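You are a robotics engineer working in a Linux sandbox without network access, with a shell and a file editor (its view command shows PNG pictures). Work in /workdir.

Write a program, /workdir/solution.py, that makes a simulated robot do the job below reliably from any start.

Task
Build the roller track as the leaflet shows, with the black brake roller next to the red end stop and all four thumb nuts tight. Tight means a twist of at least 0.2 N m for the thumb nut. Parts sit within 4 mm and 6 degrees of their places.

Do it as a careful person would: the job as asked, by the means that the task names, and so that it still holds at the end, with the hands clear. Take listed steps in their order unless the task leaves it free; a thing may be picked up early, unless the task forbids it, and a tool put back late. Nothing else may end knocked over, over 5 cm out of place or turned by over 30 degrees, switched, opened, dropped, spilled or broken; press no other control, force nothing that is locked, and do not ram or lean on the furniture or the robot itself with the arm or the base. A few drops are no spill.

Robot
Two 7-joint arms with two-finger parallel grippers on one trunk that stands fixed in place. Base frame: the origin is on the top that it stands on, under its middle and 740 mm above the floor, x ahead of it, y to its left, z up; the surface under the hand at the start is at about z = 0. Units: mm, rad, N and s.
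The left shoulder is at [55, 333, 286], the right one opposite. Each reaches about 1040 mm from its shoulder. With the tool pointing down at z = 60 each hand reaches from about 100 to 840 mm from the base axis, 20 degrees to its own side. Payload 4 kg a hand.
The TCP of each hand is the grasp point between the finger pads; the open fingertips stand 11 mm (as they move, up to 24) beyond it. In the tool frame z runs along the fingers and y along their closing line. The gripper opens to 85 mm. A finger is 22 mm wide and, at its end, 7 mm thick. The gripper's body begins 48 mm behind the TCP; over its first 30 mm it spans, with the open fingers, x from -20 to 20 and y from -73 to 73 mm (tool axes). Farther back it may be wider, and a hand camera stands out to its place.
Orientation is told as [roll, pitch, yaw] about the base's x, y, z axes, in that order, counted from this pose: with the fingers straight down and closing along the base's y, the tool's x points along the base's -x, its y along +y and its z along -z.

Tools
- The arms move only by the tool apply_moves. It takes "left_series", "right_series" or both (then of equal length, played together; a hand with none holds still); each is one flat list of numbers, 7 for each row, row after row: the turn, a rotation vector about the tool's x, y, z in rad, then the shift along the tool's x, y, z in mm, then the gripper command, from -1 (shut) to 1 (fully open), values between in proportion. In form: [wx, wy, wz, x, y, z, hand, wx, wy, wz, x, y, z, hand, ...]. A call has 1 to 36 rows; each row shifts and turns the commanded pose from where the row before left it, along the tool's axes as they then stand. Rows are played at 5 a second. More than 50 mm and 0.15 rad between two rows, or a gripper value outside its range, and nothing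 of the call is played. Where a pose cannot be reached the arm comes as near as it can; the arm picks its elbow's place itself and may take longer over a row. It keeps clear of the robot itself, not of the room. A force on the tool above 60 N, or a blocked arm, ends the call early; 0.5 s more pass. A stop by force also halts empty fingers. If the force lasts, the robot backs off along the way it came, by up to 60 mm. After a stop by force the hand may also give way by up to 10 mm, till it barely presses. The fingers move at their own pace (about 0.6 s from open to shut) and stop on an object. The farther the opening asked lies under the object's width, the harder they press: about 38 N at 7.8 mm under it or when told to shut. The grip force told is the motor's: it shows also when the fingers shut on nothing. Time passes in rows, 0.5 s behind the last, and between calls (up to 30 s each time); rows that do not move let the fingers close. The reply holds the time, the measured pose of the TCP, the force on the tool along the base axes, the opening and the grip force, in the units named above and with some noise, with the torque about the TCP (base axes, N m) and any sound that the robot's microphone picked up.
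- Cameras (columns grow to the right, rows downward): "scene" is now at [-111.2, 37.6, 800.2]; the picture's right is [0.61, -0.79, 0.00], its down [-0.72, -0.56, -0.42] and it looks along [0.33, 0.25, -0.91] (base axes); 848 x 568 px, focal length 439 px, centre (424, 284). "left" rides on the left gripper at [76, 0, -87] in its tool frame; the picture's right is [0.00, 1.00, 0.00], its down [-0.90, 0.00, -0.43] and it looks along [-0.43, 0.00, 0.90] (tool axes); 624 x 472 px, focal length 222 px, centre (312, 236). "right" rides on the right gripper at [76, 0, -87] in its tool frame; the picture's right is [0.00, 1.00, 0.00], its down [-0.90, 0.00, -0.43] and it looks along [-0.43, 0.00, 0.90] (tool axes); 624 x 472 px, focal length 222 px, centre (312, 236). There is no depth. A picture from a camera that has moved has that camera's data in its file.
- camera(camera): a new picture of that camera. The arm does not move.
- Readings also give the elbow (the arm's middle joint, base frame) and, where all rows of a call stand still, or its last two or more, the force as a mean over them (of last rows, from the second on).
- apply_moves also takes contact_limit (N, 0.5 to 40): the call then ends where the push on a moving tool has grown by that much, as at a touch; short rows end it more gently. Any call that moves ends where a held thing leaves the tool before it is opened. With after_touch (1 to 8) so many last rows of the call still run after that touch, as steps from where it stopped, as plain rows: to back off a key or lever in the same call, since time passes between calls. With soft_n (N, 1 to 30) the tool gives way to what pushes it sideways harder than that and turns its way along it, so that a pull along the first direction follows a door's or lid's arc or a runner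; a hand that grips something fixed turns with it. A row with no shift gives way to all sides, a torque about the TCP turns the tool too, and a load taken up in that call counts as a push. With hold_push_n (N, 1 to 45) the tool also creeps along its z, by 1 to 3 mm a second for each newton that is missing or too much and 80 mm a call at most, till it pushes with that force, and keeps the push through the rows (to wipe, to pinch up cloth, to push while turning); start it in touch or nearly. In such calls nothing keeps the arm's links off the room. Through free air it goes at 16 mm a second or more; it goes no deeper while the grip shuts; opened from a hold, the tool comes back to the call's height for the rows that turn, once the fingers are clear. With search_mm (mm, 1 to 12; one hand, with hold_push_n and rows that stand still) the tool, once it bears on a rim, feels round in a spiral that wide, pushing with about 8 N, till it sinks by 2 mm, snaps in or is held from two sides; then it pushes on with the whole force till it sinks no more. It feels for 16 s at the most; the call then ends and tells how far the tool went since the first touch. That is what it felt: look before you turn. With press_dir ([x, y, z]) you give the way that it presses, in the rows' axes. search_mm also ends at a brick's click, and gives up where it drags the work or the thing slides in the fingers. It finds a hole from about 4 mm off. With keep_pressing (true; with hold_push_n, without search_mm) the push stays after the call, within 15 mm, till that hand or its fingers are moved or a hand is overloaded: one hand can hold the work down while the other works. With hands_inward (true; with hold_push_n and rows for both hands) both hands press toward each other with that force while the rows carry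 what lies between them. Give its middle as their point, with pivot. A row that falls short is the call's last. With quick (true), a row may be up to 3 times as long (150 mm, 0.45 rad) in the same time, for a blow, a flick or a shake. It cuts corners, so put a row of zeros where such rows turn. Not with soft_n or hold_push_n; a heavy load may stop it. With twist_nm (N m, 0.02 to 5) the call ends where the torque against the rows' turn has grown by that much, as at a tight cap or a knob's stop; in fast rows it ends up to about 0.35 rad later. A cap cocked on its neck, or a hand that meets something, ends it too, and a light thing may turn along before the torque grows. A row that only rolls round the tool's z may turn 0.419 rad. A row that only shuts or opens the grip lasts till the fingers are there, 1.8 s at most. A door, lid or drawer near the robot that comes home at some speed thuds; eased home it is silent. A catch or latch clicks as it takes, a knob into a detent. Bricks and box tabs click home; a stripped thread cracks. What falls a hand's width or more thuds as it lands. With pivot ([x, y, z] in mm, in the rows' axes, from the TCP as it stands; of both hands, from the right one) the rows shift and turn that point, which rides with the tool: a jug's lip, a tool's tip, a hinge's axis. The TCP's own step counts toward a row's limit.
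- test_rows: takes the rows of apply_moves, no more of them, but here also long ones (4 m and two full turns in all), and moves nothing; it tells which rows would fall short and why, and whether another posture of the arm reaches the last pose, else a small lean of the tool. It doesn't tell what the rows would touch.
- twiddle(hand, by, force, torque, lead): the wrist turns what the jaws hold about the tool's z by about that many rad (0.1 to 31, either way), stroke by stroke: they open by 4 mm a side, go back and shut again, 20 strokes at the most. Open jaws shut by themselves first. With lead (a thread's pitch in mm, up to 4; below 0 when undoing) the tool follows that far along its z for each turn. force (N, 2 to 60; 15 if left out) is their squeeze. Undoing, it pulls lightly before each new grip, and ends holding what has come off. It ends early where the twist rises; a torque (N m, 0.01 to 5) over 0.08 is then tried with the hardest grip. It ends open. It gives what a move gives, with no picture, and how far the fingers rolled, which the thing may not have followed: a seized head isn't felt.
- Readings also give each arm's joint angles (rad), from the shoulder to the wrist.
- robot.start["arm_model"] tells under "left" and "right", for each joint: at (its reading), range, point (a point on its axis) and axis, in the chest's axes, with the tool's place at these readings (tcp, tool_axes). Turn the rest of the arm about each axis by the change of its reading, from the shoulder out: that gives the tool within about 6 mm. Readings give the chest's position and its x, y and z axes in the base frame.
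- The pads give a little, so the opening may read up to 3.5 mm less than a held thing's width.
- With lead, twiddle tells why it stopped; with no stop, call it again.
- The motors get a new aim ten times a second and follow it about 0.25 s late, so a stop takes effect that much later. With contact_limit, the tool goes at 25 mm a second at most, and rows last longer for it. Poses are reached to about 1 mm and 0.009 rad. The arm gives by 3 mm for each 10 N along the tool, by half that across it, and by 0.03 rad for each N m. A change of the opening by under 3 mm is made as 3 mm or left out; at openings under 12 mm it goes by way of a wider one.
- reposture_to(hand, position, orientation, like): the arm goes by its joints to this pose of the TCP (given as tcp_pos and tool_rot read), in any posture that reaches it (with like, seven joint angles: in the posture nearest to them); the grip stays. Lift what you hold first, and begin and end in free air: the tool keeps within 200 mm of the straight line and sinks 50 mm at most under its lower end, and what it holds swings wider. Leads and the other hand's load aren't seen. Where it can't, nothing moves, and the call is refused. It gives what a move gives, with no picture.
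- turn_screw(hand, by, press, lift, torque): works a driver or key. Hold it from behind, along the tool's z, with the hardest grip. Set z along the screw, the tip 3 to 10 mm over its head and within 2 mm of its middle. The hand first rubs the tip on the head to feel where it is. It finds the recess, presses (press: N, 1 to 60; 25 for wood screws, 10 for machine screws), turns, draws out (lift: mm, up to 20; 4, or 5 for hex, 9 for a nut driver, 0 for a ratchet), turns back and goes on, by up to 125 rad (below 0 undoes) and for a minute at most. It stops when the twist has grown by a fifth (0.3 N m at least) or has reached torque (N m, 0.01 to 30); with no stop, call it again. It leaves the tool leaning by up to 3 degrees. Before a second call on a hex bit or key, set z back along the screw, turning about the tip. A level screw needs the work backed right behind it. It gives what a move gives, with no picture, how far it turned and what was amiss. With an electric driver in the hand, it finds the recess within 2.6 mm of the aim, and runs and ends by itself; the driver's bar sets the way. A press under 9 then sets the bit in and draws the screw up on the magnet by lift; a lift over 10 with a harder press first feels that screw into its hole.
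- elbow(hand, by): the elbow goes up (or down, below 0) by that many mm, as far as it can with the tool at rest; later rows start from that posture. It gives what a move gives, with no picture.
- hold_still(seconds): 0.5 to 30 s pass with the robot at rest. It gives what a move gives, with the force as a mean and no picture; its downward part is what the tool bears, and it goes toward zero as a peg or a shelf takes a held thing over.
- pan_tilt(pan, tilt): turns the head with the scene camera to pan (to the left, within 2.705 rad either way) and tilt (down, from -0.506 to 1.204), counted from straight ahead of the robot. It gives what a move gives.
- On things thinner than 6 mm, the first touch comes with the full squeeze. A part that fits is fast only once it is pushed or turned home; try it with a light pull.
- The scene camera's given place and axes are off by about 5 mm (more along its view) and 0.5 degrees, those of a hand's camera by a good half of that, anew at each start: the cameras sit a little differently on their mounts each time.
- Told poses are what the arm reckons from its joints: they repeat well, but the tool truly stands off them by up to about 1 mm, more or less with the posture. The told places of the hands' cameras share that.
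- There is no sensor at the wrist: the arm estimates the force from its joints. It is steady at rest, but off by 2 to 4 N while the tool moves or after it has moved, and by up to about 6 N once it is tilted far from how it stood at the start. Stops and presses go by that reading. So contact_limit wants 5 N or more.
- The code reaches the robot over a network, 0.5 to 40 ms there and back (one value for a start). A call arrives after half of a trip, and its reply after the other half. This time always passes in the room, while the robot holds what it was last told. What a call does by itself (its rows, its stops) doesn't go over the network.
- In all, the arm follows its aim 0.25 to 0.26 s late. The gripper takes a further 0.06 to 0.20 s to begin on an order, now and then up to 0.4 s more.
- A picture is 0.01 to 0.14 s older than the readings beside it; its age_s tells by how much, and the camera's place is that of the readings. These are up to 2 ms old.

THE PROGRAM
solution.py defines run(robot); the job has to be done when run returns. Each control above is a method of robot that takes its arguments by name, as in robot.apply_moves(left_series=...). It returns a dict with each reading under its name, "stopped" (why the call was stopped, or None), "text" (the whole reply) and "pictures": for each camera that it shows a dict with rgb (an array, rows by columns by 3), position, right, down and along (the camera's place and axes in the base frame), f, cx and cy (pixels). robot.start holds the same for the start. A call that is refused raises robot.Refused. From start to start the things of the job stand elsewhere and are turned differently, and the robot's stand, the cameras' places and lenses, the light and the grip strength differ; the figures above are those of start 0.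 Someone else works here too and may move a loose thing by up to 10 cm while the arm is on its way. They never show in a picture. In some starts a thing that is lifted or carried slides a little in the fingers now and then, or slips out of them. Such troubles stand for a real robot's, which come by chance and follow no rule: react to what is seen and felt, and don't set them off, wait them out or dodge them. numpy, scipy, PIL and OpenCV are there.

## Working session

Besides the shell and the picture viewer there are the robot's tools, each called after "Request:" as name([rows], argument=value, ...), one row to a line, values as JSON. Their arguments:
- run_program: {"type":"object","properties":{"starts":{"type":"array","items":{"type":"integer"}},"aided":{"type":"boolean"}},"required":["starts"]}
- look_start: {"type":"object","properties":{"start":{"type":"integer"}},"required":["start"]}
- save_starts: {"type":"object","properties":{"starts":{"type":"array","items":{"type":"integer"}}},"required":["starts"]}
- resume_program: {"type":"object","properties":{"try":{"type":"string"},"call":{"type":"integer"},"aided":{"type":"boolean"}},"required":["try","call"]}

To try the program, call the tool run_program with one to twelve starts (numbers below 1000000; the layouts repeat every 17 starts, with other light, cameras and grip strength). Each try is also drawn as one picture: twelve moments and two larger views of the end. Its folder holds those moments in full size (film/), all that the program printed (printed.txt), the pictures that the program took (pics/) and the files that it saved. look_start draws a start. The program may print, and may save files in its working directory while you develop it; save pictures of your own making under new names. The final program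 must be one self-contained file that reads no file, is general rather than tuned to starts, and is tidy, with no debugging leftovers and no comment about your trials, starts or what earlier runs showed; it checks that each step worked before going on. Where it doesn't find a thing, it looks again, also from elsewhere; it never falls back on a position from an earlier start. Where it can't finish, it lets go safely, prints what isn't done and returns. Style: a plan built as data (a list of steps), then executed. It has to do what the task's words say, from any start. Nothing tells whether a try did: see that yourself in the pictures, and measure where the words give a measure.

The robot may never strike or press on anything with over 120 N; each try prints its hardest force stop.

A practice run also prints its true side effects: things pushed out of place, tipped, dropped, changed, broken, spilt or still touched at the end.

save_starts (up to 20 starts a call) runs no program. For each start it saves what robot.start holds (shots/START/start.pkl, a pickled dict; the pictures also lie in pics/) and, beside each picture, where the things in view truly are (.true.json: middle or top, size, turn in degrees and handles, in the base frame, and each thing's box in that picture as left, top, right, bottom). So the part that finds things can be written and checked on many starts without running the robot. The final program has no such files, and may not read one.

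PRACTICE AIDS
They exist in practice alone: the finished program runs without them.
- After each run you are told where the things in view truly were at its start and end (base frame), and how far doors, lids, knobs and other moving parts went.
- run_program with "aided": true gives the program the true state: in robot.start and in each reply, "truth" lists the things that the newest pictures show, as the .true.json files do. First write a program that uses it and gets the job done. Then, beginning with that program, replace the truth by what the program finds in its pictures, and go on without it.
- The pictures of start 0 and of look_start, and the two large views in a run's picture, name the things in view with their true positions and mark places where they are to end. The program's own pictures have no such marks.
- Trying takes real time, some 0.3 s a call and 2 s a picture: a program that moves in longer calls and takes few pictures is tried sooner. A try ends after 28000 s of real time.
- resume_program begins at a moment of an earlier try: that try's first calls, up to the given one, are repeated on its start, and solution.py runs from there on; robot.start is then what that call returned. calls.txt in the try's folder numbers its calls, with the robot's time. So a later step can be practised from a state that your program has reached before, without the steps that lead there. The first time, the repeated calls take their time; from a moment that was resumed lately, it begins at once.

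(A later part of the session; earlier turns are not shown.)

Request:
run_program(starts=[40,57,74,46,45,41,38,51], aided=true)

```text
start 40: the program ran to its end; ended at 943 s after 537 calls; force stops 0; side effects: none; picture: runs/041_start40/film.png
truly, at the start (base frame, mm): track roller middle [241.0, 901.0, 22.0], turned 81.0 degrees; track roller middle [234.0, 859.0, 22.0], turned 81.0 degrees; track roller middle [220.0, 774.0, 22.0], turned 81.0 degrees; track roller middle [213.0, 731.0, 22.0], turned 81.0 degrees; brake roller middle [228.0, 822.0, 22.0], turned 81.0 degrees; end stop middle [384.0, 103.0, 26.0], turned 79.0 degrees; guide rail middle [408.0, 255.0, 16.0], turned 0.0 degrees; guide rail middle [438.0, 205.0, 16.0], turned -2.0 degrees; thumb nut middle [74.0, 159.0, 8.0], turned 175.0 degrees; thumb nut middle [185.0, 48.0, 8.0], turned 174.0 degrees; thumb nut middle [131.0, 236.0, 8.0], turned 111.0 degrees; thumb nut middle [244.0, 84.0, 8.0], turned 75.0 degrees; network card middle [380.0, -50.0, 26.0], turned -90.0 degrees; roll guide middle [285.0, -25.0, 27.0], turned -90.0 degrees; roll guide middle [285.0, -75.0, 27.0], turned -90.0 degrees; narrow label roll middle [405.0, -205.0, 37.0], turned 0.0 degrees
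truly, at the end (base frame, mm): track roller middle [305.0, 445.0, 30.0], turned 90.0 degrees; track roller middle [305.0, 496.0, 30.0], turned 90.0 degrees; track roller middle [305.0, 546.0, 30.0], turned 90.0 degrees; track roller middle [306.0, 596.0, 30.0], turned 90.0 degrees; brake roller middle [304.0, 395.0, 30.0], turned 90.0 degrees; end stop middle [306.0, 355.0, 40.0], turned 90.0 degrees; guide rail middle [374.0, 469.0, 56.0], turned -90.0 degrees; guide rail middle [236.0, 471.0, 56.0], turned 90.0 degrees; thumb nut middle [237.0, 318.0, 56.0], turned 127.0 degrees; thumb nut middle [373.0, 622.0, 56.0], turned 158.0 degrees; thumb nut middle [373.0, 318.0, 56.0], turned 17.0 degrees; thumb nut middle [237.0, 622.0, 56.0], turned 118.0 degrees; spare printer cover middle [375.0, -645.0, 32.0], turned -90.0 degrees; battery pack middle [225.0, -680.0, 28.0], turned -90.0 degrees; bearing clip middle [215.0, -620.0, 9.0], turned -90.0 degrees; bearing clip middle [215.0, -565.0, 9.0], turned -90.0 degrees
The track is built.

start 57: the program ran to its end; ended at 951 s after 545 calls; force stops 0; side effects: none; picture: runs/041_start57/film.png
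truly, at the start (base frame, mm): track roller middle [240.0, 901.0, 22.0], turned 81.0 degrees; track roller middle [233.0, 859.0, 22.0], turned 81.0 degrees; track roller middle [220.0, 774.0, 22.0], turned 81.0 degrees; track roller middle [213.0, 731.0, 22.0], turned 81.0 degrees; brake roller middle [227.0, 822.0, 22.0], turned 81.0 degrees; end stop middle [384.0, 104.0, 26.0], turned 79.0 degrees; guide rail middle [408.0, 255.0, 16.0], turned 0.0 degrees; guide rail middle [438.0, 205.0, 16.0], turned -2.0 degrees; thumb nut middle [74.0, 159.0, 8.0], turned 175.0 degrees; thumb nut middle [185.0, 48.0, 8.0], turned 174.0 degrees; thumb nut middle [131.0, 236.0, 8.0], turned 111.0 degrees; thumb nut middle [244.0, 84.0, 8.0], turned 75.0 degrees; network card middle [380.0, -50.0, 26.0], turned -90.0 degrees; roll guide middle [285.0, -25.0, 27.0], turned -90.0 degrees; roll guide middle [285.0, -75.0, 27.0], turned -90.0 degrees; peel bar middle [205.0, -45.0, 14.0], turned -90.0 degrees
truly, at the end (base frame, mm): track roller middle [306.0, 445.0, 30.0], turned 90.0 degrees; track roller middle [306.0, 496.0, 30.0], turned 90.0 degrees; track roller middle [305.0, 545.0, 30.0], turned 90.0 degrees; track roller middle [306.0, 595.0, 30.0], turned 90.0 degrees; brake roller middle [304.0, 395.0, 30.0], turned 90.0 degrees; end stop middle [306.0, 355.0, 40.0], turned 90.0 degrees; guide rail middle [374.0, 469.0, 56.0], turned -90.0 degrees; guide rail middle [236.0, 471.0, 56.0], turned 90.0 degrees; thumb nut middle [237.0, 318.0, 56.0], turned 126.0 degrees; thumb nut middle [373.0, 622.0, 56.0], turned 157.0 degrees; thumb nut middle [373.0, 318.0, 56.0], turned 18.0 degrees; thumb nut middle [237.0, 622.0, 56.0], turned 114.0 degrees; battery pack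 middle [225.0, -680.0, 28.0], turned -90.0 degrees; spare printer cover middle [375.0, -645.0, 32.0], turned -90.0 degrees; bearing clip middle [215.0, -620.0, 9.0], turned -90.0 degrees; bearing clip middle [215.0, -565.0, 9.0], turned -90.0 degrees
The track is built.

start 74: the program ran to its end; ended at 961 s after 543 calls; force stops 0; side effects: none; picture: runs/041_start74/film.png
truly, at the start (base frame, mm): track roller middle [240.0, 901.0, 22.0], turned 81.0 degrees; track roller middle [233.0, 859.0, 22.0], turned 81.0 degrees; track roller middle [220.0, 774.0, 22.0], turned 81.0 degrees; track roller middle [213.0, 731.0, 22.0], turned 81.0 degrees; brake roller middle [227.0, 822.0, 22.0], turned 81.0 degrees; end stop middle [384.0, 104.0, 26.0], turned 79.0 degrees; guide rail middle [408.0, 255.0, 16.0], turned 0.0 degrees; guide rail middle [438.0, 205.0, 16.0], turned -2.0 degrees; thumb nut middle [74.0, 159.0, 8.0], turned 175.0 degrees; thumb nut middle [185.0, 48.0, 8.0], turned 174.0 degrees; thumb nut middle [131.0, 236.0, 8.0], turned 111.0 degrees; thumb nut middle [244.0, 84.0, 8.0], turned 75.0 degrees; network card middle [380.0, -50.0, 26.0], turned -90.0 degrees; leaflet middle [609.0, 573.0, 133.0], turned -92.0 degrees; roll guide middle [285.0, -25.0, 27.0], turned -90.0 degrees; roll guide middle [285.0, -75.0, 27.0], turned -90.0 degrees
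truly, at the end (base frame, mm): track roller middle [305.0, 546.0, 30.0], turned 90.0 degrees; track roller middle [305.0, 446.0, 30.0], turned 90.0 degrees; track roller middle [305.0, 596.0, 30.0], turned 90.0 degrees; track roller middle [305.0, 496.0, 30.0], turned 90.0 degrees; brake roller middle [304.0, 395.0, 30.0], turned 90.0 degrees; end stop middle [305.0, 355.0, 40.0], turned 90.0 degrees; guide rail middle [236.0, 471.0, 56.0], turned 90.0 degrees; guide rail middle [372.0, 471.0, 56.0], turned -90.0 degrees; thumb nut middle [237.0, 318.0, 56.0], turned 136.0 degrees; thumb nut middle [373.0, 622.0, 56.0], turned 132.0 degrees; thumb nut middle [373.0, 318.0, 56.0], turned 23.0 degrees; thumb nut middle [237.0, 622.0, 56.0], turned 114.0 degrees; spare printer cover middle [375.0, -645.0, 32.0], turned -90.0 degrees; battery pack middle [225.0, -680.0, 28.0], turned -90.0 degrees; bearing clip middle [215.0, -620.0, 9.0], turned -90.0 degrees; bearing clip middle [215.0, -565.0, 9.0], turned -90.0 degrees
The track is built.

start 46: the program ran to its end; ended at 1000 s after 539 calls; force stops 0; side effects: none; picture: runs/041_start46/film.png
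truly, at the start (base frame, mm): track roller middle [263.0, 946.0, 22.0], turned 110.0 degrees; track roller middle [277.0, 906.0, 22.0], turned 110.0 degrees; track roller middle [307.0, 825.0, 22.0], turned 110.0 degrees; track roller middle [322.0, 785.0, 22.0], turned 110.0 degrees; brake roller middle [290.0, 871.0, 22.0], turned 110.0 degrees; end stop middle [407.0, 172.0, 26.0], turned 156.0 degrees; guide rail middle [438.0, 514.0, 16.0], turned -96.0 degrees; guide rail middle [383.0, 312.0, 16.0], turned 0.0 degrees; thumb nut middle [40.0, 183.0, 8.0], turned 7.0 degrees; thumb nut middle [191.0, 99.0, 8.0], turned -12.0 degrees; thumb nut middle [200.0, 194.0, 8.0], turned 81.0 degrees; thumb nut middle [247.0, 257.0, 8.0], turned 62.0 degrees; leaflet middle [587.0, 593.0, 133.0], turned -89.0 degrees; network card middle [380.0, 0.0, 26.0], turned -90.0 degrees; roll guide middle [285.0, 25.0, 27.0], turned -90.0 degrees; roll guide middle [285.0, -25.0, 27.0], turned -90.0 degrees
truly, at the end (base frame, mm): track roller middle [306.0, 495.0, 30.0], turned 90.0 degrees; track roller middle [306.0, 546.0, 30.0], turned 90.0 degrees; track roller middle [305.0, 596.0, 30.0], turned 90.0 degrees; track roller middle [305.0, 646.0, 30.0], turned 90.0 degrees; brake roller middle [305.0, 445.0, 30.0], turned 90.0 degrees; end stop middle [305.0, 405.0, 40.0], turned 90.0 degrees; guide rail middle [373.0, 519.0, 56.0], turned -90.0 degrees; guide rail middle [236.0, 521.0, 56.0], turned 90.0 degrees; thumb nut middle [373.0, 368.0, 56.0], turned -80.0 degrees; thumb nut middle [237.0, 368.0, 56.0], turned -57.0 degrees; thumb nut middle [373.0, 672.0, 56.0], turned -33.0 degrees; thumb nut middle [237.0, 672.0, 56.0], turned -77.0 degrees; battery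 pack middle [225.0, -630.0, 28.0], turned -90.0 degrees; spare printer cover middle [375.0, -595.0, 32.0], turned -90.0 degrees; bearing clip middle [215.0, -570.0, 9.0], turned -90.0 degrees; bearing clip middle [215.0, -515.0, 9.0], turned -90.0 degrees
The track is built.

start 45: the program ran to its end; ended at 1048 s after 602 calls; force stops 0; side effects: none; picture: runs/041_start45/film.png
truly, at the start (base frame, mm): track roller middle [382.0, 505.0, 22.0], turned 80.0 degrees; track roller middle [375.0, 463.0, 22.0], turned 80.0 degrees; track roller middle [360.0, 378.0, 22.0], turned 80.0 degrees; track roller middle [353.0, 336.0, 22.0], turned 80.0 degrees; brake roller middle [368.0, 426.0, 22.0], turned 80.0 degrees; end stop middle [393.0, -277.0, 26.0], turned -87.0 degrees; guide rail middle [345.0, -145.0, 16.0], turned -5.0 degrees; guide rail middle [379.0, -211.0, 16.0], turned 2.0 degrees; thumb nut middle [63.0, -101.0, 8.0], turned -158.0 degrees; thumb nut middle [71.0, -208.0, 8.0], turned -167.0 degrees; thumb nut middle [157.0, -234.0, 8.0], turned 103.0 degrees; thumb nut middle [185.0, -290.0, 8.0], turned -103.0 degrees; roller rest middle [368.0, 423.0, 6.0], turned -100.0 degrees; leaflet middle [592.0, 201.0, 133.0], turned -88.0 degrees; yellow route label middle [266.0, 756.0, 75.0], turned -90.0 degrees
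truly, at the end (base frame, mm): track roller middle [304.0, 95.0, 30.0], turned 90.0 degrees; track roller middle [306.0, 45.0, 30.0], turned 90.0 degrees; track roller middle [306.0, 145.0, 30.0], turned 90.0 degrees; track roller middle [306.0, 195.0, 30.0], turned 90.0 degrees; brake roller middle [305.0, -5.0, 30.0], turned 90.0 degrees; end stop middle [305.0, -45.0, 40.0], turned -90.0 degrees; guide rail middle [237.0, 70.0, 56.0], turned -90.0 degrees; guide rail middle [373.0, 70.0, 56.0], turned 90.0 degrees; thumb nut middle [237.0, 222.0, 56.0], turned 164.0 degrees; thumb nut middle [237.0, -82.0, 56.0], turned 147.0 degrees; thumb nut middle [348.0, -95.0, 16.0], turned 105.0 degrees; thumb nut middle [373.0, 222.0, 56.0], turned 107.0 degrees; purple route label middle [266.0, 817.0, 75.0], turned -90.0 degrees; narrow label roll middle [405.0, -605.0, 37.0], turned 0.0 degrees; print head middle [305.0, -605.0, 19.0], turned -90.0 degrees; platen roller middle [229.0, -603.0, 17.0], turned 0.0 degrees
fit thumb nut 2: stopped in row 6 (left hand): the held thing left the tool; the commanded pose is now the measured one
fit thumb nut 2: stopped in row 13 (left hand): the held thing left the tool; the commanded pose is now the measured one
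fit thumb nut 4: no thumb nut found within reach
fit thumb nut 4: no thumb nut found within reach
fit thumb nut 4: no thumb nut found within reach
fit thumb nut 4: no thumb nut found within reach
fit thumb nut 4: no thumb nut found within reach
fit thumb nut 4: no thumb nut found within reach
Not done: fit thumb nut 4; tighten thumb nut 4; check the track

start 41: the program ran to its end; ended at 894 s after 512 calls; force stops 0; side effects: none; picture: runs/041_start41/film.png
truly, at the start (base frame, mm): track roller middle [284.0, 596.0, 22.0], turned 92.0 degrees; track roller middle [285.0, 553.0, 22.0], turned 92.0 degrees; track roller middle [288.0, 467.0, 22.0], turned 92.0 degrees; track roller middle [289.0, 424.0, 22.0], turned 92.0 degrees; brake roller middle [286.0, 515.0, 22.0], turned 92.0 degrees; end stop middle [558.0, -95.0, 26.0], turned -76.0 degrees; guide rail middle [281.0, -41.0, 16.0], turned 1.0 degrees; guide rail middle [247.0, -95.0, 16.0], turned -4.0 degrees; thumb nut middle [129.0, -149.0, 8.0], turned 2.0 degrees; thumb nut middle [132.0, -249.0, 8.0], turned 163.0 degrees; thumb nut middle [368.0, -198.0, 8.0], turned 29.0 degrees; thumb nut middle [294.0, -201.0, 8.0], turned 23.0 degrees; roller rest middle [287.0, 512.0, 6.0], turned -88.0 degrees; leaflet middle [564.0, 217.0, 133.0], turned -77.0 degrees
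truly, at the end (base frame, mm): track roller middle [306.0, 146.0, 30.0], turned 90.0 degrees; track roller middle [305.0, 195.0, 30.0], turned 90.0 degrees; track roller middle [304.0, 246.0, 30.0], turned 90.0 degrees; track roller middle [304.0, 296.0, 30.0], turned 90.0 degrees; brake roller middle [305.0, 95.0, 30.0], turned 90.0 degrees; end stop middle [306.0, 55.0, 40.0], turned -90.0 degrees; guide rail middle [237.0, 169.0, 56.0], turned 90.0 degrees; guide rail middle [374.0, 169.0, 56.0], turned -90.0 degrees; thumb nut middle [237.0, 322.0, 56.0], turned -38.0 degrees; thumb nut middle [373.0, 322.0, 56.0], turned -19.0 degrees; thumb nut middle [373.0, 18.0, 56.0], turned 9.0 degrees; thumb nut middle [237.0, 18.0, 56.0], turned -21.0 degrees; yellow route label middle [266.0, 856.0, 75.0], turned -90.0 degrees; spare printer base middle [301.0, -720.0, 28.0], turned -90.0 degrees; purple route label middle [266.0, 917.0, 75.0], turned -90.0 degrees; narrow label roll middle [405.0, -505.0, 37.0], turned 0.0 degrees
The track is built.

start 38: the program ran to its end; ended at 859 s after 510 calls; force stops 0; side effects: none; picture: runs/041_start38/film.png
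truly, at the start (base frame, mm): track roller middle [383.0, 825.0, 22.0], turned 75.0 degrees; track roller middle [372.0, 784.0, 22.0], turned 75.0 degrees; track roller middle [350.0, 701.0, 22.0], turned 75.0 degrees; track roller middle [339.0, 659.0, 22.0], turned 75.0 degrees; brake roller middle [362.0, 747.0, 22.0], turned 75.0 degrees; end stop middle [425.0, 29.0, 26.0], turned -71.0 degrees; guide rail middle [299.0, 215.0, 16.0], turned 175.0 degrees; guide rail middle [353.0, 132.0, 16.0], turned -176.0 degrees; thumb nut middle [87.0, 140.0, 8.0], turned -157.0 degrees; thumb nut middle [143.0, 128.0, 8.0], turned 90.0 degrees; thumb nut middle [239.0, 21.0, 8.0], turned 146.0 degrees; thumb nut middle [297.0, 15.0, 8.0], turned 113.0 degrees; network card middle [380.0, -100.0, 26.0], turned -90.0 degrees; roll guide middle [285.0, -75.0, 27.0], turned -90.0 degrees; roll guide middle [285.0, -125.0, 27.0], turned -90.0 degrees; peel bar middle [205.0, -95.0, 14.0], turned -90.0 degrees
truly, at the end (base frame, mm): track roller middle [305.0, 396.0, 30.0], turned 90.0 degrees; track roller middle [305.0, 446.0, 30.0], turned 90.0 degrees; track roller middle [305.0, 496.0, 30.0], turned 90.0 degrees; track roller middle [306.0, 546.0, 30.0], turned 90.0 degrees; brake roller middle [305.0, 345.0, 30.0], turned -90.0 degrees; end stop middle [304.0, 305.0, 40.0], turned -90.0 degrees; guide rail middle [236.0, 419.0, 56.0], turned -90.0 degrees; guide rail middle [374.0, 421.0, 56.0], turned -90.0 degrees; thumb nut middle [373.0, 268.0, 56.0], turned 114.0 degrees; thumb nut middle [237.0, 268.0, 56.0], turned 11.0 degrees; thumb nut middle [373.0, 572.0, 56.0], turned 90.0 degrees; thumb nut middle [237.0, 572.0, 56.0], turned 116.0 degrees;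 spare printer cover middle [375.0, -695.0, 32.0], turned -90.0 degrees; battery pack middle [225.0, -730.0, 28.0], turned -90.0 degrees; bearing clip middle [215.0, -670.0, 9.0], turned -90.0 degrees; bearing clip middle [215.0, -615.0, 9.0], turned -90.0 degrees
fit thumb nut 1: stopped in row 13 (left hand): the held thing left the tool; the commanded pose is now the measured one
The track is built.

start 51: the program ran to its end; ended at 937 s after 529 calls; force stops 0; side effects: none; picture: runs/041_start51/film.png
truly, at the start (base frame, mm): track roller middle [188.0, 785.0, 22.0], turned 118.0 degrees; track roller middle [208.0, 747.0, 22.0], turned 118.0 degrees; track roller middle [248.0, 670.0, 22.0], turned 118.0 degrees; track roller middle [268.0, 632.0, 22.0], turned 118.0 degrees; brake roller middle [226.0, 713.0, 22.0], turned 118.0 degrees; end stop middle [462.0, 21.0, 26.0], turned -160.0 degrees; guide rail middle [445.0, 307.0, 16.0], turned 95.0 degrees; guide rail middle [203.0, 133.0, 16.0], turned -15.0 degrees; thumb nut middle [210.0, -33.0, 8.0], turned 0.0 degrees; thumb nut middle [98.0, 32.0, 8.0], turned 36.0 degrees; thumb nut middle [200.0, 41.0, 8.0], turned -43.0 degrees; thumb nut middle [347.0, 27.0, 8.0], turned 11.0 degrees; leaflet middle [619.0, 390.0, 133.0], turned -90.0 degrees; roll guide middle [285.0, -125.0, 27.0], turned -90.0 degrees; network card middle [380.0, -150.0, 26.0], turned -90.0 degrees; roll guide middle [285.0, -175.0, 27.0], turned -90.0 degrees
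truly, at the end (base frame, mm): track roller middle [305.0, 345.0, 30.0], turned 90.0 degrees; track roller middle [305.0, 496.0, 30.0], turned 90.0 degrees; track roller middle [306.0, 396.0, 30.0], turned 90.0 degrees; track roller middle [304.0, 446.0, 30.0], turned 90.0 degrees; brake roller middle [304.0, 295.0, 30.0], turned 90.0 degrees; end stop middle [304.0, 255.0, 40.0], turned -90.0 degrees; guide rail middle [236.0, 370.0, 56.0], turned 90.0 degrees; guide rail middle [373.0, 369.0, 56.0], turned -90.0 degrees; thumb nut middle [237.0, 218.0, 56.0], turned -85.0 degrees; thumb nut middle [373.0, 218.0, 56.0], turned -42.0 degrees; thumb nut middle [373.0, 522.0, 56.0], turned -62.0 degrees; thumb nut middle [237.0, 522.0, 56.0], turned 63.0 degrees; spare printer cover middle [375.0, -745.0, 32.0], turned -90.0 degrees; battery pack middle [225.0, -780.0, 28.0], turned -90.0 degrees; bearing clip middle [215.0, -665.0, 9.0], turned -90.0 degrees; bearing clip middle [215.0, -720.0, 9.0], turned -90.0 degrees
fit guide rail 1: the guide rail did not go into its seat
The track is built.
```

```bash
cd /workdir && ls && df -h . | tail -1 && ls runs | tail -12 && cat runs/041_start45/printed.txt | tail -40
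```

```text
_e.py
_res.py
_t.py
a1.py
a2.py
a3.py
a4.py
a5.py
a6.py
a7.py
a8.py
build.py
c13.pkl
c13b.pkl
cs.py
dev.py
dv.py
e1.py
ed.py
ev.py
frames.pkl
geo.py
lay.pkl
lay.py
lg.sh
m1.py
m7.pkl
mock.py
mont.py
pics
res.py
runs
shots
sol.py
solution.py
src
src_013
src_016
src_028
src_032
src_037
start0
state007.pkl
t1.py
t10.py
t11.py
t12.py
t2.py
t3.py
t4.py
t5.py
t6.py
t7.py
t8.py
t9.py
v
x1.py
x2.py
x3.py
x4.py
x5.py
x6.py
x7.py
x8.py
xlib.py
/dev/vda        252G  5.0G   77G   7% /
037_start44
037_start49
037_start50
037_start53
041_start38
041_start40
041_start41
041_start45
041_start46
041_start51
041_start57
041_start74
fit thumb nut 2: stopped in row 6 (left hand): the held thing left the tool; the commanded pose is now the measured one
fit thumb nut 2: stopped in row 13 (left hand): the held thing left the tool; the commanded pose is now the measured one
fit thumb nut 4: no thumb nut found within reach
fit thumb nut 4: no thumb nut found within reach
fit thumb nut 4: no thumb nut found within reach
fit thumb nut 4: no thumb nut found within reach
fit thumb nut 4: no thumb nut found within reach
fit thumb nut 4: no thumb nut found within reach
Not done: fit thumb nut 4; tighten thumb nut 4; check the track
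```

```bash
cd /workdir && wc -l src/*.py && cat src/10_base.py src/15_shapes.py src/20_view.py
```

```text
   98 src/10_base.py
  154 src/15_shapes.py
  128 src/20_view.py
  105 src/30_search.py
  184 src/40_fit.py
   63 src/45_room.py
  318 src/50_arm.py
  737 src/60_job.py
 1787 total
"""Build the roller track: rollers, brake roller, end stop, guide rails and thumb nuts.

The frame is found in the pictures and serves to calibrate each hand's camera. Each part is then
measured where it lies, again in the fingers, and once more in its place. Units: mm, rad, N.
"""
from collections import defaultdict, deque
from contextlib import suppress
from dataclasses import dataclass, replace
from functools import cached_property
from itertools import islice, product

import cv2
import numpy as np
from scipy.sparse.csgraph import dijkstra
from scipy.spatial.transform import Rotation

HANDS = ("left", "right")
UP = np.array([0.0, 0.0, 1.0])
TOOL_DOWN = np.diag([-1.0, 1.0, -1.0])


class Trouble(Exception):
    """A step did not work out."""


# ---------------------------------------------------------------- poses

def turn(vector):
    return cv2.Rodrigues(np.asarray(vector, float))[0]


def turn_vector(matrix):
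    return Rotation.from_matrix(matrix).as_rotvec()


def wrap(angle):
    return (angle + np.pi) % (2 * np.pi) - np.pi


def pose(position, rotation=np.eye(3)):
    matrix = np.eye(4)
    matrix[:3, :3], matrix[:3, 3] = rotation, position
    return matrix


def flat_pose(x, y, z, yaw=0.0):
    return pose([x, y, z], turn(UP * yaw))


def pitched(angle):
    return pose([0, 0, 0], turn([0, angle, 0]))


def tool_pose(x, y, z, yaw, lean=0.0):
    """Fingers down. The camera's side is opposite to yaw; lean swings it over the fingers."""
    return pose([x, y, z], turn(UP * yaw) @ turn([0, lean, 0]) @ TOOL_DOWN)


def inverse(matrix):
    return pose(-matrix[:3, :3].T @ matrix[:3, 3], matrix[:3, :3].T)


def apply(matrix, points):
    return np.asarray(points, float) @ matrix[:3, :3].T + matrix[:3, 3]


def nudge(step):
    """The pose of a shift and a turn, given as six numbers."""
    return pose(step[:3], turn(step[3:6]))


def raised(matrix, by):
    return pose(UP * by) @ matrix


def heading(matrix):
    """Direction of the pose's x axis in plan."""
    return np.arctan2(matrix[1, 0], matrix[0, 0])


def tool_yaw(matrix):
    return np.arctan2(-matrix[..., 0, 1], matrix[..., 1, 1])


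def apart(a, b):
    """Distance of two poses in plan."""
    return np.hypot(*(a[:2, 3] - b[:2, 3]))


def angle_between(a, b):
    return np.linalg.norm(turn_vector(a[:3, :3].T @ b[:3, :3]))


def ride(poses, points):
    """The points as each of several poses carries them."""
    return points @ np.swapaxes(poses[:, :3, :3], 1, 2) + poses[:, None, :3, 3]


# ---------------------------------------------------------------- the kit (mm)

def box(x0, x1, y0, y1, z0, z1):
    return np.array([[x, y, z] for x in (x0, x1) for y in (y0, y1) for z in (z0, z1)], float)


def rod(radius, start, end, axis):
    """Corners of a cylinder along the x (0) or z (2) axis."""
    angles = np.linspace(0, 2 * np.pi, 32, endpoint=False)
    rim = radius * np.stack([np.cos(angles), np.sin(angles)], 1)
    return np.vstack([np.insert(rim, axis, at, 1) for at in (start, end)])


def grid(xs, ys, zs):
    return np.array([[x, y, z] for x in xs for y in ys for z in zs], float)


# The frame's x runs toward the end stop; its origin is on the table.
BAR_Y, BAR_TOP, BAR_END = 69.0, 40.0, 169.5
SLOTS = (-125.0, -75.0, -25.0, 25.0, 75.0, 115.0)
STUD_X, STUD_Y, STUD_TOP = 152.0, 68.0, 62.0
STUDS = [(x, y) for x in (-STUD_X, STUD_X) for y in (-STUD_Y, STUD_Y)]
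TEETH = list(zip([-BAR_END] + [x + 5.2 for x in SLOTS], [x - 5.2 for x in SLOTS] + [BAR_END]))
FRAME_TOPS = [box(x0, x1, y - 10, y + 10, BAR_TOP, BAR_TOP)[::2]
              for x0, x1 in TEETH for y in (-BAR_Y, BAR_Y)]


def frame_model(_):
    return [("metal", FRAME_TOPS, [])]


def stud_model(_):
    shank = np.vstack([rod(2.8, 50, STUD_TOP - 3, 2), rod(1.4, STUD_TOP, STUD_TOP, 2)])
    return [("neutral", [shank], [rod(4, 48, 48, 2)])]


@dataclass(frozen=True, eq=False)
class Part:
    """A kind of part in one way of lying. Its origin is its middle, its x runs along it and its z is up."""
    name: str
    colour: str
    solids: list         # what shows of it in that colour
    half: tuple          # half length, width and height of its body
    levels: tuple        # heights of its middle where it may lie: first on the table, then on the frame
    held_width: float
    opening: float       # of the fingers on their way to it
    tip_level: float     # of the fingertips when they hold it
    offsets: tuple = (0,)    # of the grip along it, toward the hand's camera; the first is the best
    leans: tuple = (0.0, -0.2, 0.2, -0.4, 0.4)
    symmetry: int = 2        # equal positions in a full turn
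    upright: "Part" = None   # if it has fallen over: the kind that it is
    tipped: float = 0.0      # rad by which a nut has fallen over, about its y

    def model(self, eye):
        """(colour, solids, solids that hide them) for a camera at eye, in the part's axes."""
        if self is NUT:
            return [(self.colour, self.solids, [rod(13.4, -8, -4, 2)]), ("brass", [rod(5.55, 8, 8, 2)], [])]
        if self.tipped and apply(pitched(-self.tipped), eye)[2] > 0.4 * np.linalg.norm(eye):
            return [(self.colour, self.solids, []), ("brass", [apply(pitched(self.tipped), rod(5.55, 5, 5, 2))], [])]
        if self in ROLLERS and abs(eye[0]) > self.half[0] + 2:
            face = [rod(14, *[np.copysign(self.half[0], eye[0])] * 2, 0)]
            return [(self.colour, self.solids, face), ("not_" + self.colour, face, [])]
        return [(self.colour, self.solids, [])]

    @cached_property
    def body(self):
        _, width, height = self.half
        return self.solids + [rod(width, -height, height, 2)] * (self is NUT)

    @cached_property
    def spheres(self):
        """Rows of x, y, z and radius that cover it."""
        length = 0 if NUT in (self, self.upright) else max(self.half[0] - 8, 62)
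        return np.array([[x, 0, 0, max(self.half[1:])] for x in np.linspace(-length, length, int(length / 12) + 2)])

    @cached_property
    def turns(self):
        return np.array([flat_pose(0, 0, 0, 2 * np.pi * k / self.symmetry) for k in range(self.symmetry)])

    def grip(self, offset, lean):
        """The tool's pose in the part's axes."""
        return (tool_pose(-offset, 0, self.tip_level + 6 + 9 * abs(np.sin(lean)), 0, lean)
                @ flat_pose(0, 0, 6 - finger_tip(self.held_width)))

    @cached_property
    def grips(self):
        """All grips that differ, each with its cost."""
        return [(flat_pose(0, 0, 0, yaw) @ self.grip(offset, lean), 0.5 * rank + 2.5 * abs(lean))
                for rank, offset in enumerate(self.offsets) for lean in self.leans
                for yaw in ((0, np.pi) if self.symmetry == 1 else (0,))]


def on_its_side(part, offset):
    """A long part that has fallen over; the fingers take it by its top and its foot."""
    length, width, height = part.half
    return Part(part.name, part.colour, [apply(ON_SIDE, solid) for solid in part.solids], (length, height, width),
                (width, BAR_TOP + width), 2 * height - 0.5, 2 * height + 14, 2 - width, (offset,),
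                symmetry=1, upright=part)


def tipped_nut(angle, level):
    """A nut that has fallen over; its origin is the middle of its knurled wheel, at that level."""
    solids = [apply(pitched(angle), solid) for solid in (rod(13.3, -5, 5, 2), rod(7.5, -11, -5, 2))]
    return replace(NUT, colour="dark", solids=solids, half=(13, 13, level), levels=(level, 40 + level), opening=40,
                   tip_level=max(1.5 - level, -9), leans=(-0.3, -0.45, 0.7), upright=NUT, tipped=angle)


ON_SIDE = nudge([0, 0, 0, np.pi / 2, 0, 0])
ROLLER = Part("track roller", "blue", [rod(13.9, -53.6, 53.6, 0)], (53.6, 14, 14), (20, 32, 48), 28, 33.5, -8)
BRAKE = replace(ROLLER, name="brake roller", colour="black")
ROLLERS = (ROLLER, BRAKE)
STOP = Part("end stop", "red", [box(-55.3, 55.3, -8, 8, -26, 24.7), box(-72, 72, -4, 4, -14, -1.3)],
            (55, 8, 26), (26, 40, 56), 16, 28, 3)
RAIL = Part("guide rail", "yellow",
            [box(-165.3, 165.3, -10.5, 10.5, -16, -8.2), box(-107.6, 107.6, -5.5, 5.5, -9, 15.5)],
            (165, 10, 16), (16, 56, 72), 12, 24, -4, offsets=(55, 78, 30))
NUT = Part("thumb nut", "nut", [rod(13.4, 8, 8, 2)], (13, 13, 8), (8, 48, 62), 26, 36, -4, symmetry=16)
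UPSIDE_DOWN = tipped_nut(np.pi, 5)
FALLEN = [on_its_side(STOP, 30), on_its_side(RAIL, 55), UPSIDE_DOWN, replace(tipped_nut(np.pi / 2, 13.3), symmetry=1)]

# The hand camera in the tool's axes, as it is meant to be mounted.
MOUNT = pose([76.2, 0, -86.5], turn([0, -0.4448, 0]) @ turn([0, 0, np.pi / 2]))
UPPER_ARM, FOREARM, WRIST = 420.8, 314.3, 309.5    # from the shoulder to the elbow, to the wrist, to the TCP


def finger_tip(width):
    """How far the fingertips stand beyond the TCP."""
    return np.sqrt(57.5 ** 2 - (width / 2 - 5.7) ** 2) - 33


def gripper_solids(width):
    half, tip = width / 2, finger_tip(width)
    solids = [box(-38, 38, -22, 22, -80, -66), box(-30, 30, -38, 38, -80, -64)]
    for side in (-1, 1):
        def link(x, y0, y1, z0, z1):
            return box(-x, x, side * y0, side * y1, z0, z1)
        solids += [link(11.5, half - 0.5, half + 8, tip - 38, tip + 0.5),
                   np.vstack([link(14, half, half + 12, tip - 34, tip - 30),
                              link(14, half, half + 32, tip - 57, tip - 46)]),
                   np.vstack([link(20, half, half + 14, tip - 46, tip - 39), link(20, 6, 22, -78, -76)]),
                   np.vstack([link(14, half + 10, half + 32, tip - 57, tip - 46), link(14, 25, 69, -88, -66)])]
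    return solids


def hand_spheres(width):
    """Rows of x, y, z and radius that cover the gripper, its camera and the wrist."""
    half, tip = width / 2, finger_tip(width)
    rows = [[0, 0, -z, 47] for z in range(100, 320, 40)] + [[80, 0, -97, 28], [48, 0, -112, 30]]
    for side in (-1, 1):
        rows += [[0, side * (half + 4), tip - 9, 12], [0, side * (half + 4), tip - 28, 12],
                 [0, side * (half + 15), tip - 51, 19], [0, side * 46, -76, 23], [45, side * 18, -165, 34]]
    return np.array(rows, float)


# ---------------------------------------------------------------- pictures

HUES = {"blue": (-1, 0, 1), "not_blue": (1, 0, -1), "yellow": (1, 0, -1), "red": (1, -1, 0)}


def ramp(value, low, high):
    return np.clip((value - low) / (high - low), 0, 1)


class View:
    """A picture with its camera's pose and with colour maps that take the green mat as reference."""

    def __init__(self, picture, tcp=None, width=None, mount=MOUNT):
        """A hand's picture comes with the TCP's position, the opening and the camera's true mount."""
        axes = Rotation.from_matrix(np.stack([picture[name] for name in ("right", "down", "along")], 1))
        self.camera, self.tool, self.width = pose(picture["position"], axes.as_matrix()), None, width
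        if tcp is not None:
            self.tool = pose(tcp, axes.as_matrix() @ MOUNT[:3, :3].T)
            self.camera = self.tool @ mount
        self.focal = picture["f"]
        self.centre = np.array([picture["cx"], picture["cy"]]) - 0.5
        self.rgb = np.asarray(picture["rgb"], np.float32)
        self.shape = self.rgb.shape[:2]
        self.sights = [self]  # with any picture from beside it that adds depth
        self.found = {}       # part: where it lies in this picture
        self.outdated = []    # places that a later picture has shown

    def project(self, points, camera=None):
        local = apply(inverse(self.camera if camera is None else camera), points)
        return self.centre + self.focal * local[..., :2] / np.maximum(local[..., 2:], 1e-3)

    def on_level(self, pixels, z):
        plane = (np.asarray(pixels, float) - self.centre) / self.focal
        ray = np.concatenate([plane, np.ones_like(plane[..., :1])], -1) @ self.camera[:3, :3].T
        return self.camera[:3, 3] + ray * (z - self.camera[2, 3]) / np.minimum(ray[..., 2:], -1e-3)

    @staticmethod
    def sample(image, pixels):
        """Bilinear values at an array (rows, columns, 2) of pixels; zero outside the picture."""
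        pixels = np.clip(pixels, -9, 9999).astype(np.float32)
        return cv2.remap(image, pixels[..., 0], pixels[..., 1], cv2.INTER_LINEAR)

    def values(self, image, points):
        return self.sample(image, self.project(points)[None])[0]

    @cached_property
    def smooth(self):
        return cv2.GaussianBlur(self.rgb, (0, 0), 0.7)

    @cached_property
    def tones(self):
        """Logarithmic redness, blueness and brightness; all three are zero on the mat."""
        log = np.log(self.smooth + 4)
        tones = np.stack([log[..., 0] - log[..., 1], log[..., 2] - log[..., 1], log[..., 1]], -1)
        few = tones[::3, ::3].reshape(-1, 3)
        mat = np.array([-0.29, -0.12, 4.7])
        for spread in ([0.13, 0.13, 1.0], [0.06, 0.06, 0.8], [0.05, 0.05, 0.7]):
            near = (np.abs(few - mat) < spread).all(1)
            if near.sum() > 200:
                mat = np.median(few[near], 0)
        return np.moveaxis(tones - mat.astype(np.float32), -1, 0)

    @cached_property
    def free(self):
        """One where the gripper does not hide the scene."""
        free = np.ones(self.shape, np.float32)
        if self.tool is not None:
            for solid in gripper_solids(self.width):
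                hull = cv2.convexHull(self.project(apply(self.tool, solid)).astype(np.float32))
                cv2.fillConvexPoly(free, np.round(hull).astype(np.int32), 0)
        return free

    @cached_property
    def mat(self):
        red, blue, light = self.tones
        return ramp(np.hypot(red, blue), 0.19, 0.11) * ramp(light, -1.6, -1.2)

    @cached_property
    def neutral(self):
        red, blue, _ = self.tones
        return ramp(np.hypot(red - 0.24, blue - 0.16), 0.21, 0.12)

    @cached_property
    def metal(self):
        return self.neutral * ramp(self.tones[2], -0.7, -0.4)

    @cached_property
    def black(self):
        return self.neutral * ramp(self.tones[2], -0.15, -0.5)

    @cached_property
    def yellow(self):
        red, blue, _ = self.tones
        return ramp(blue, -0.2, -0.5) * ramp(red, 0.85, 0.65) * ramp(red, 0.1, 0.25)

    @cached_property
    def red(self):
        return ramp(self.tones[0], 0.6, 0.9)

    @cached_property
    def blue(self):
        return ramp(self.tones[1], 0.33, 0.5) * ramp(self.tones[0], 0.3, 0.15)

    @cached_property
    def nut(self):
        return self.neutral * ramp(self.tones[2], 0.5, 0.1)

    @cached_property
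    def dark(self):
        """All of a nut: its shaded faces take on the mat's hue."""
        return np.maximum(self.nut, ramp(self.tones[2], -0.85, -1.15))

    @cached_property
    def brass(self):
        red, blue, light = self.tones
        return ramp(blue - 0.3 * ramp(light, 0.3, 0.7), 0.02, -0.2) * ramp(red, 0.15, 0.3)

    def colour(self, name):
        return 1 - getattr(self, name[4:]) if name.startswith("not_") else getattr(self, name)

    @staticmethod
    def contrast(name, inside, outside):
        """Strength of an edge of that colour. Strong colours go by hue alone, which shadows don't mislead."""
        if name not in HUES:
            return np.linalg.norm(inside - outside, axis=-1)
        return np.maximum((inside - outside) @ HUES[name], 0)
```

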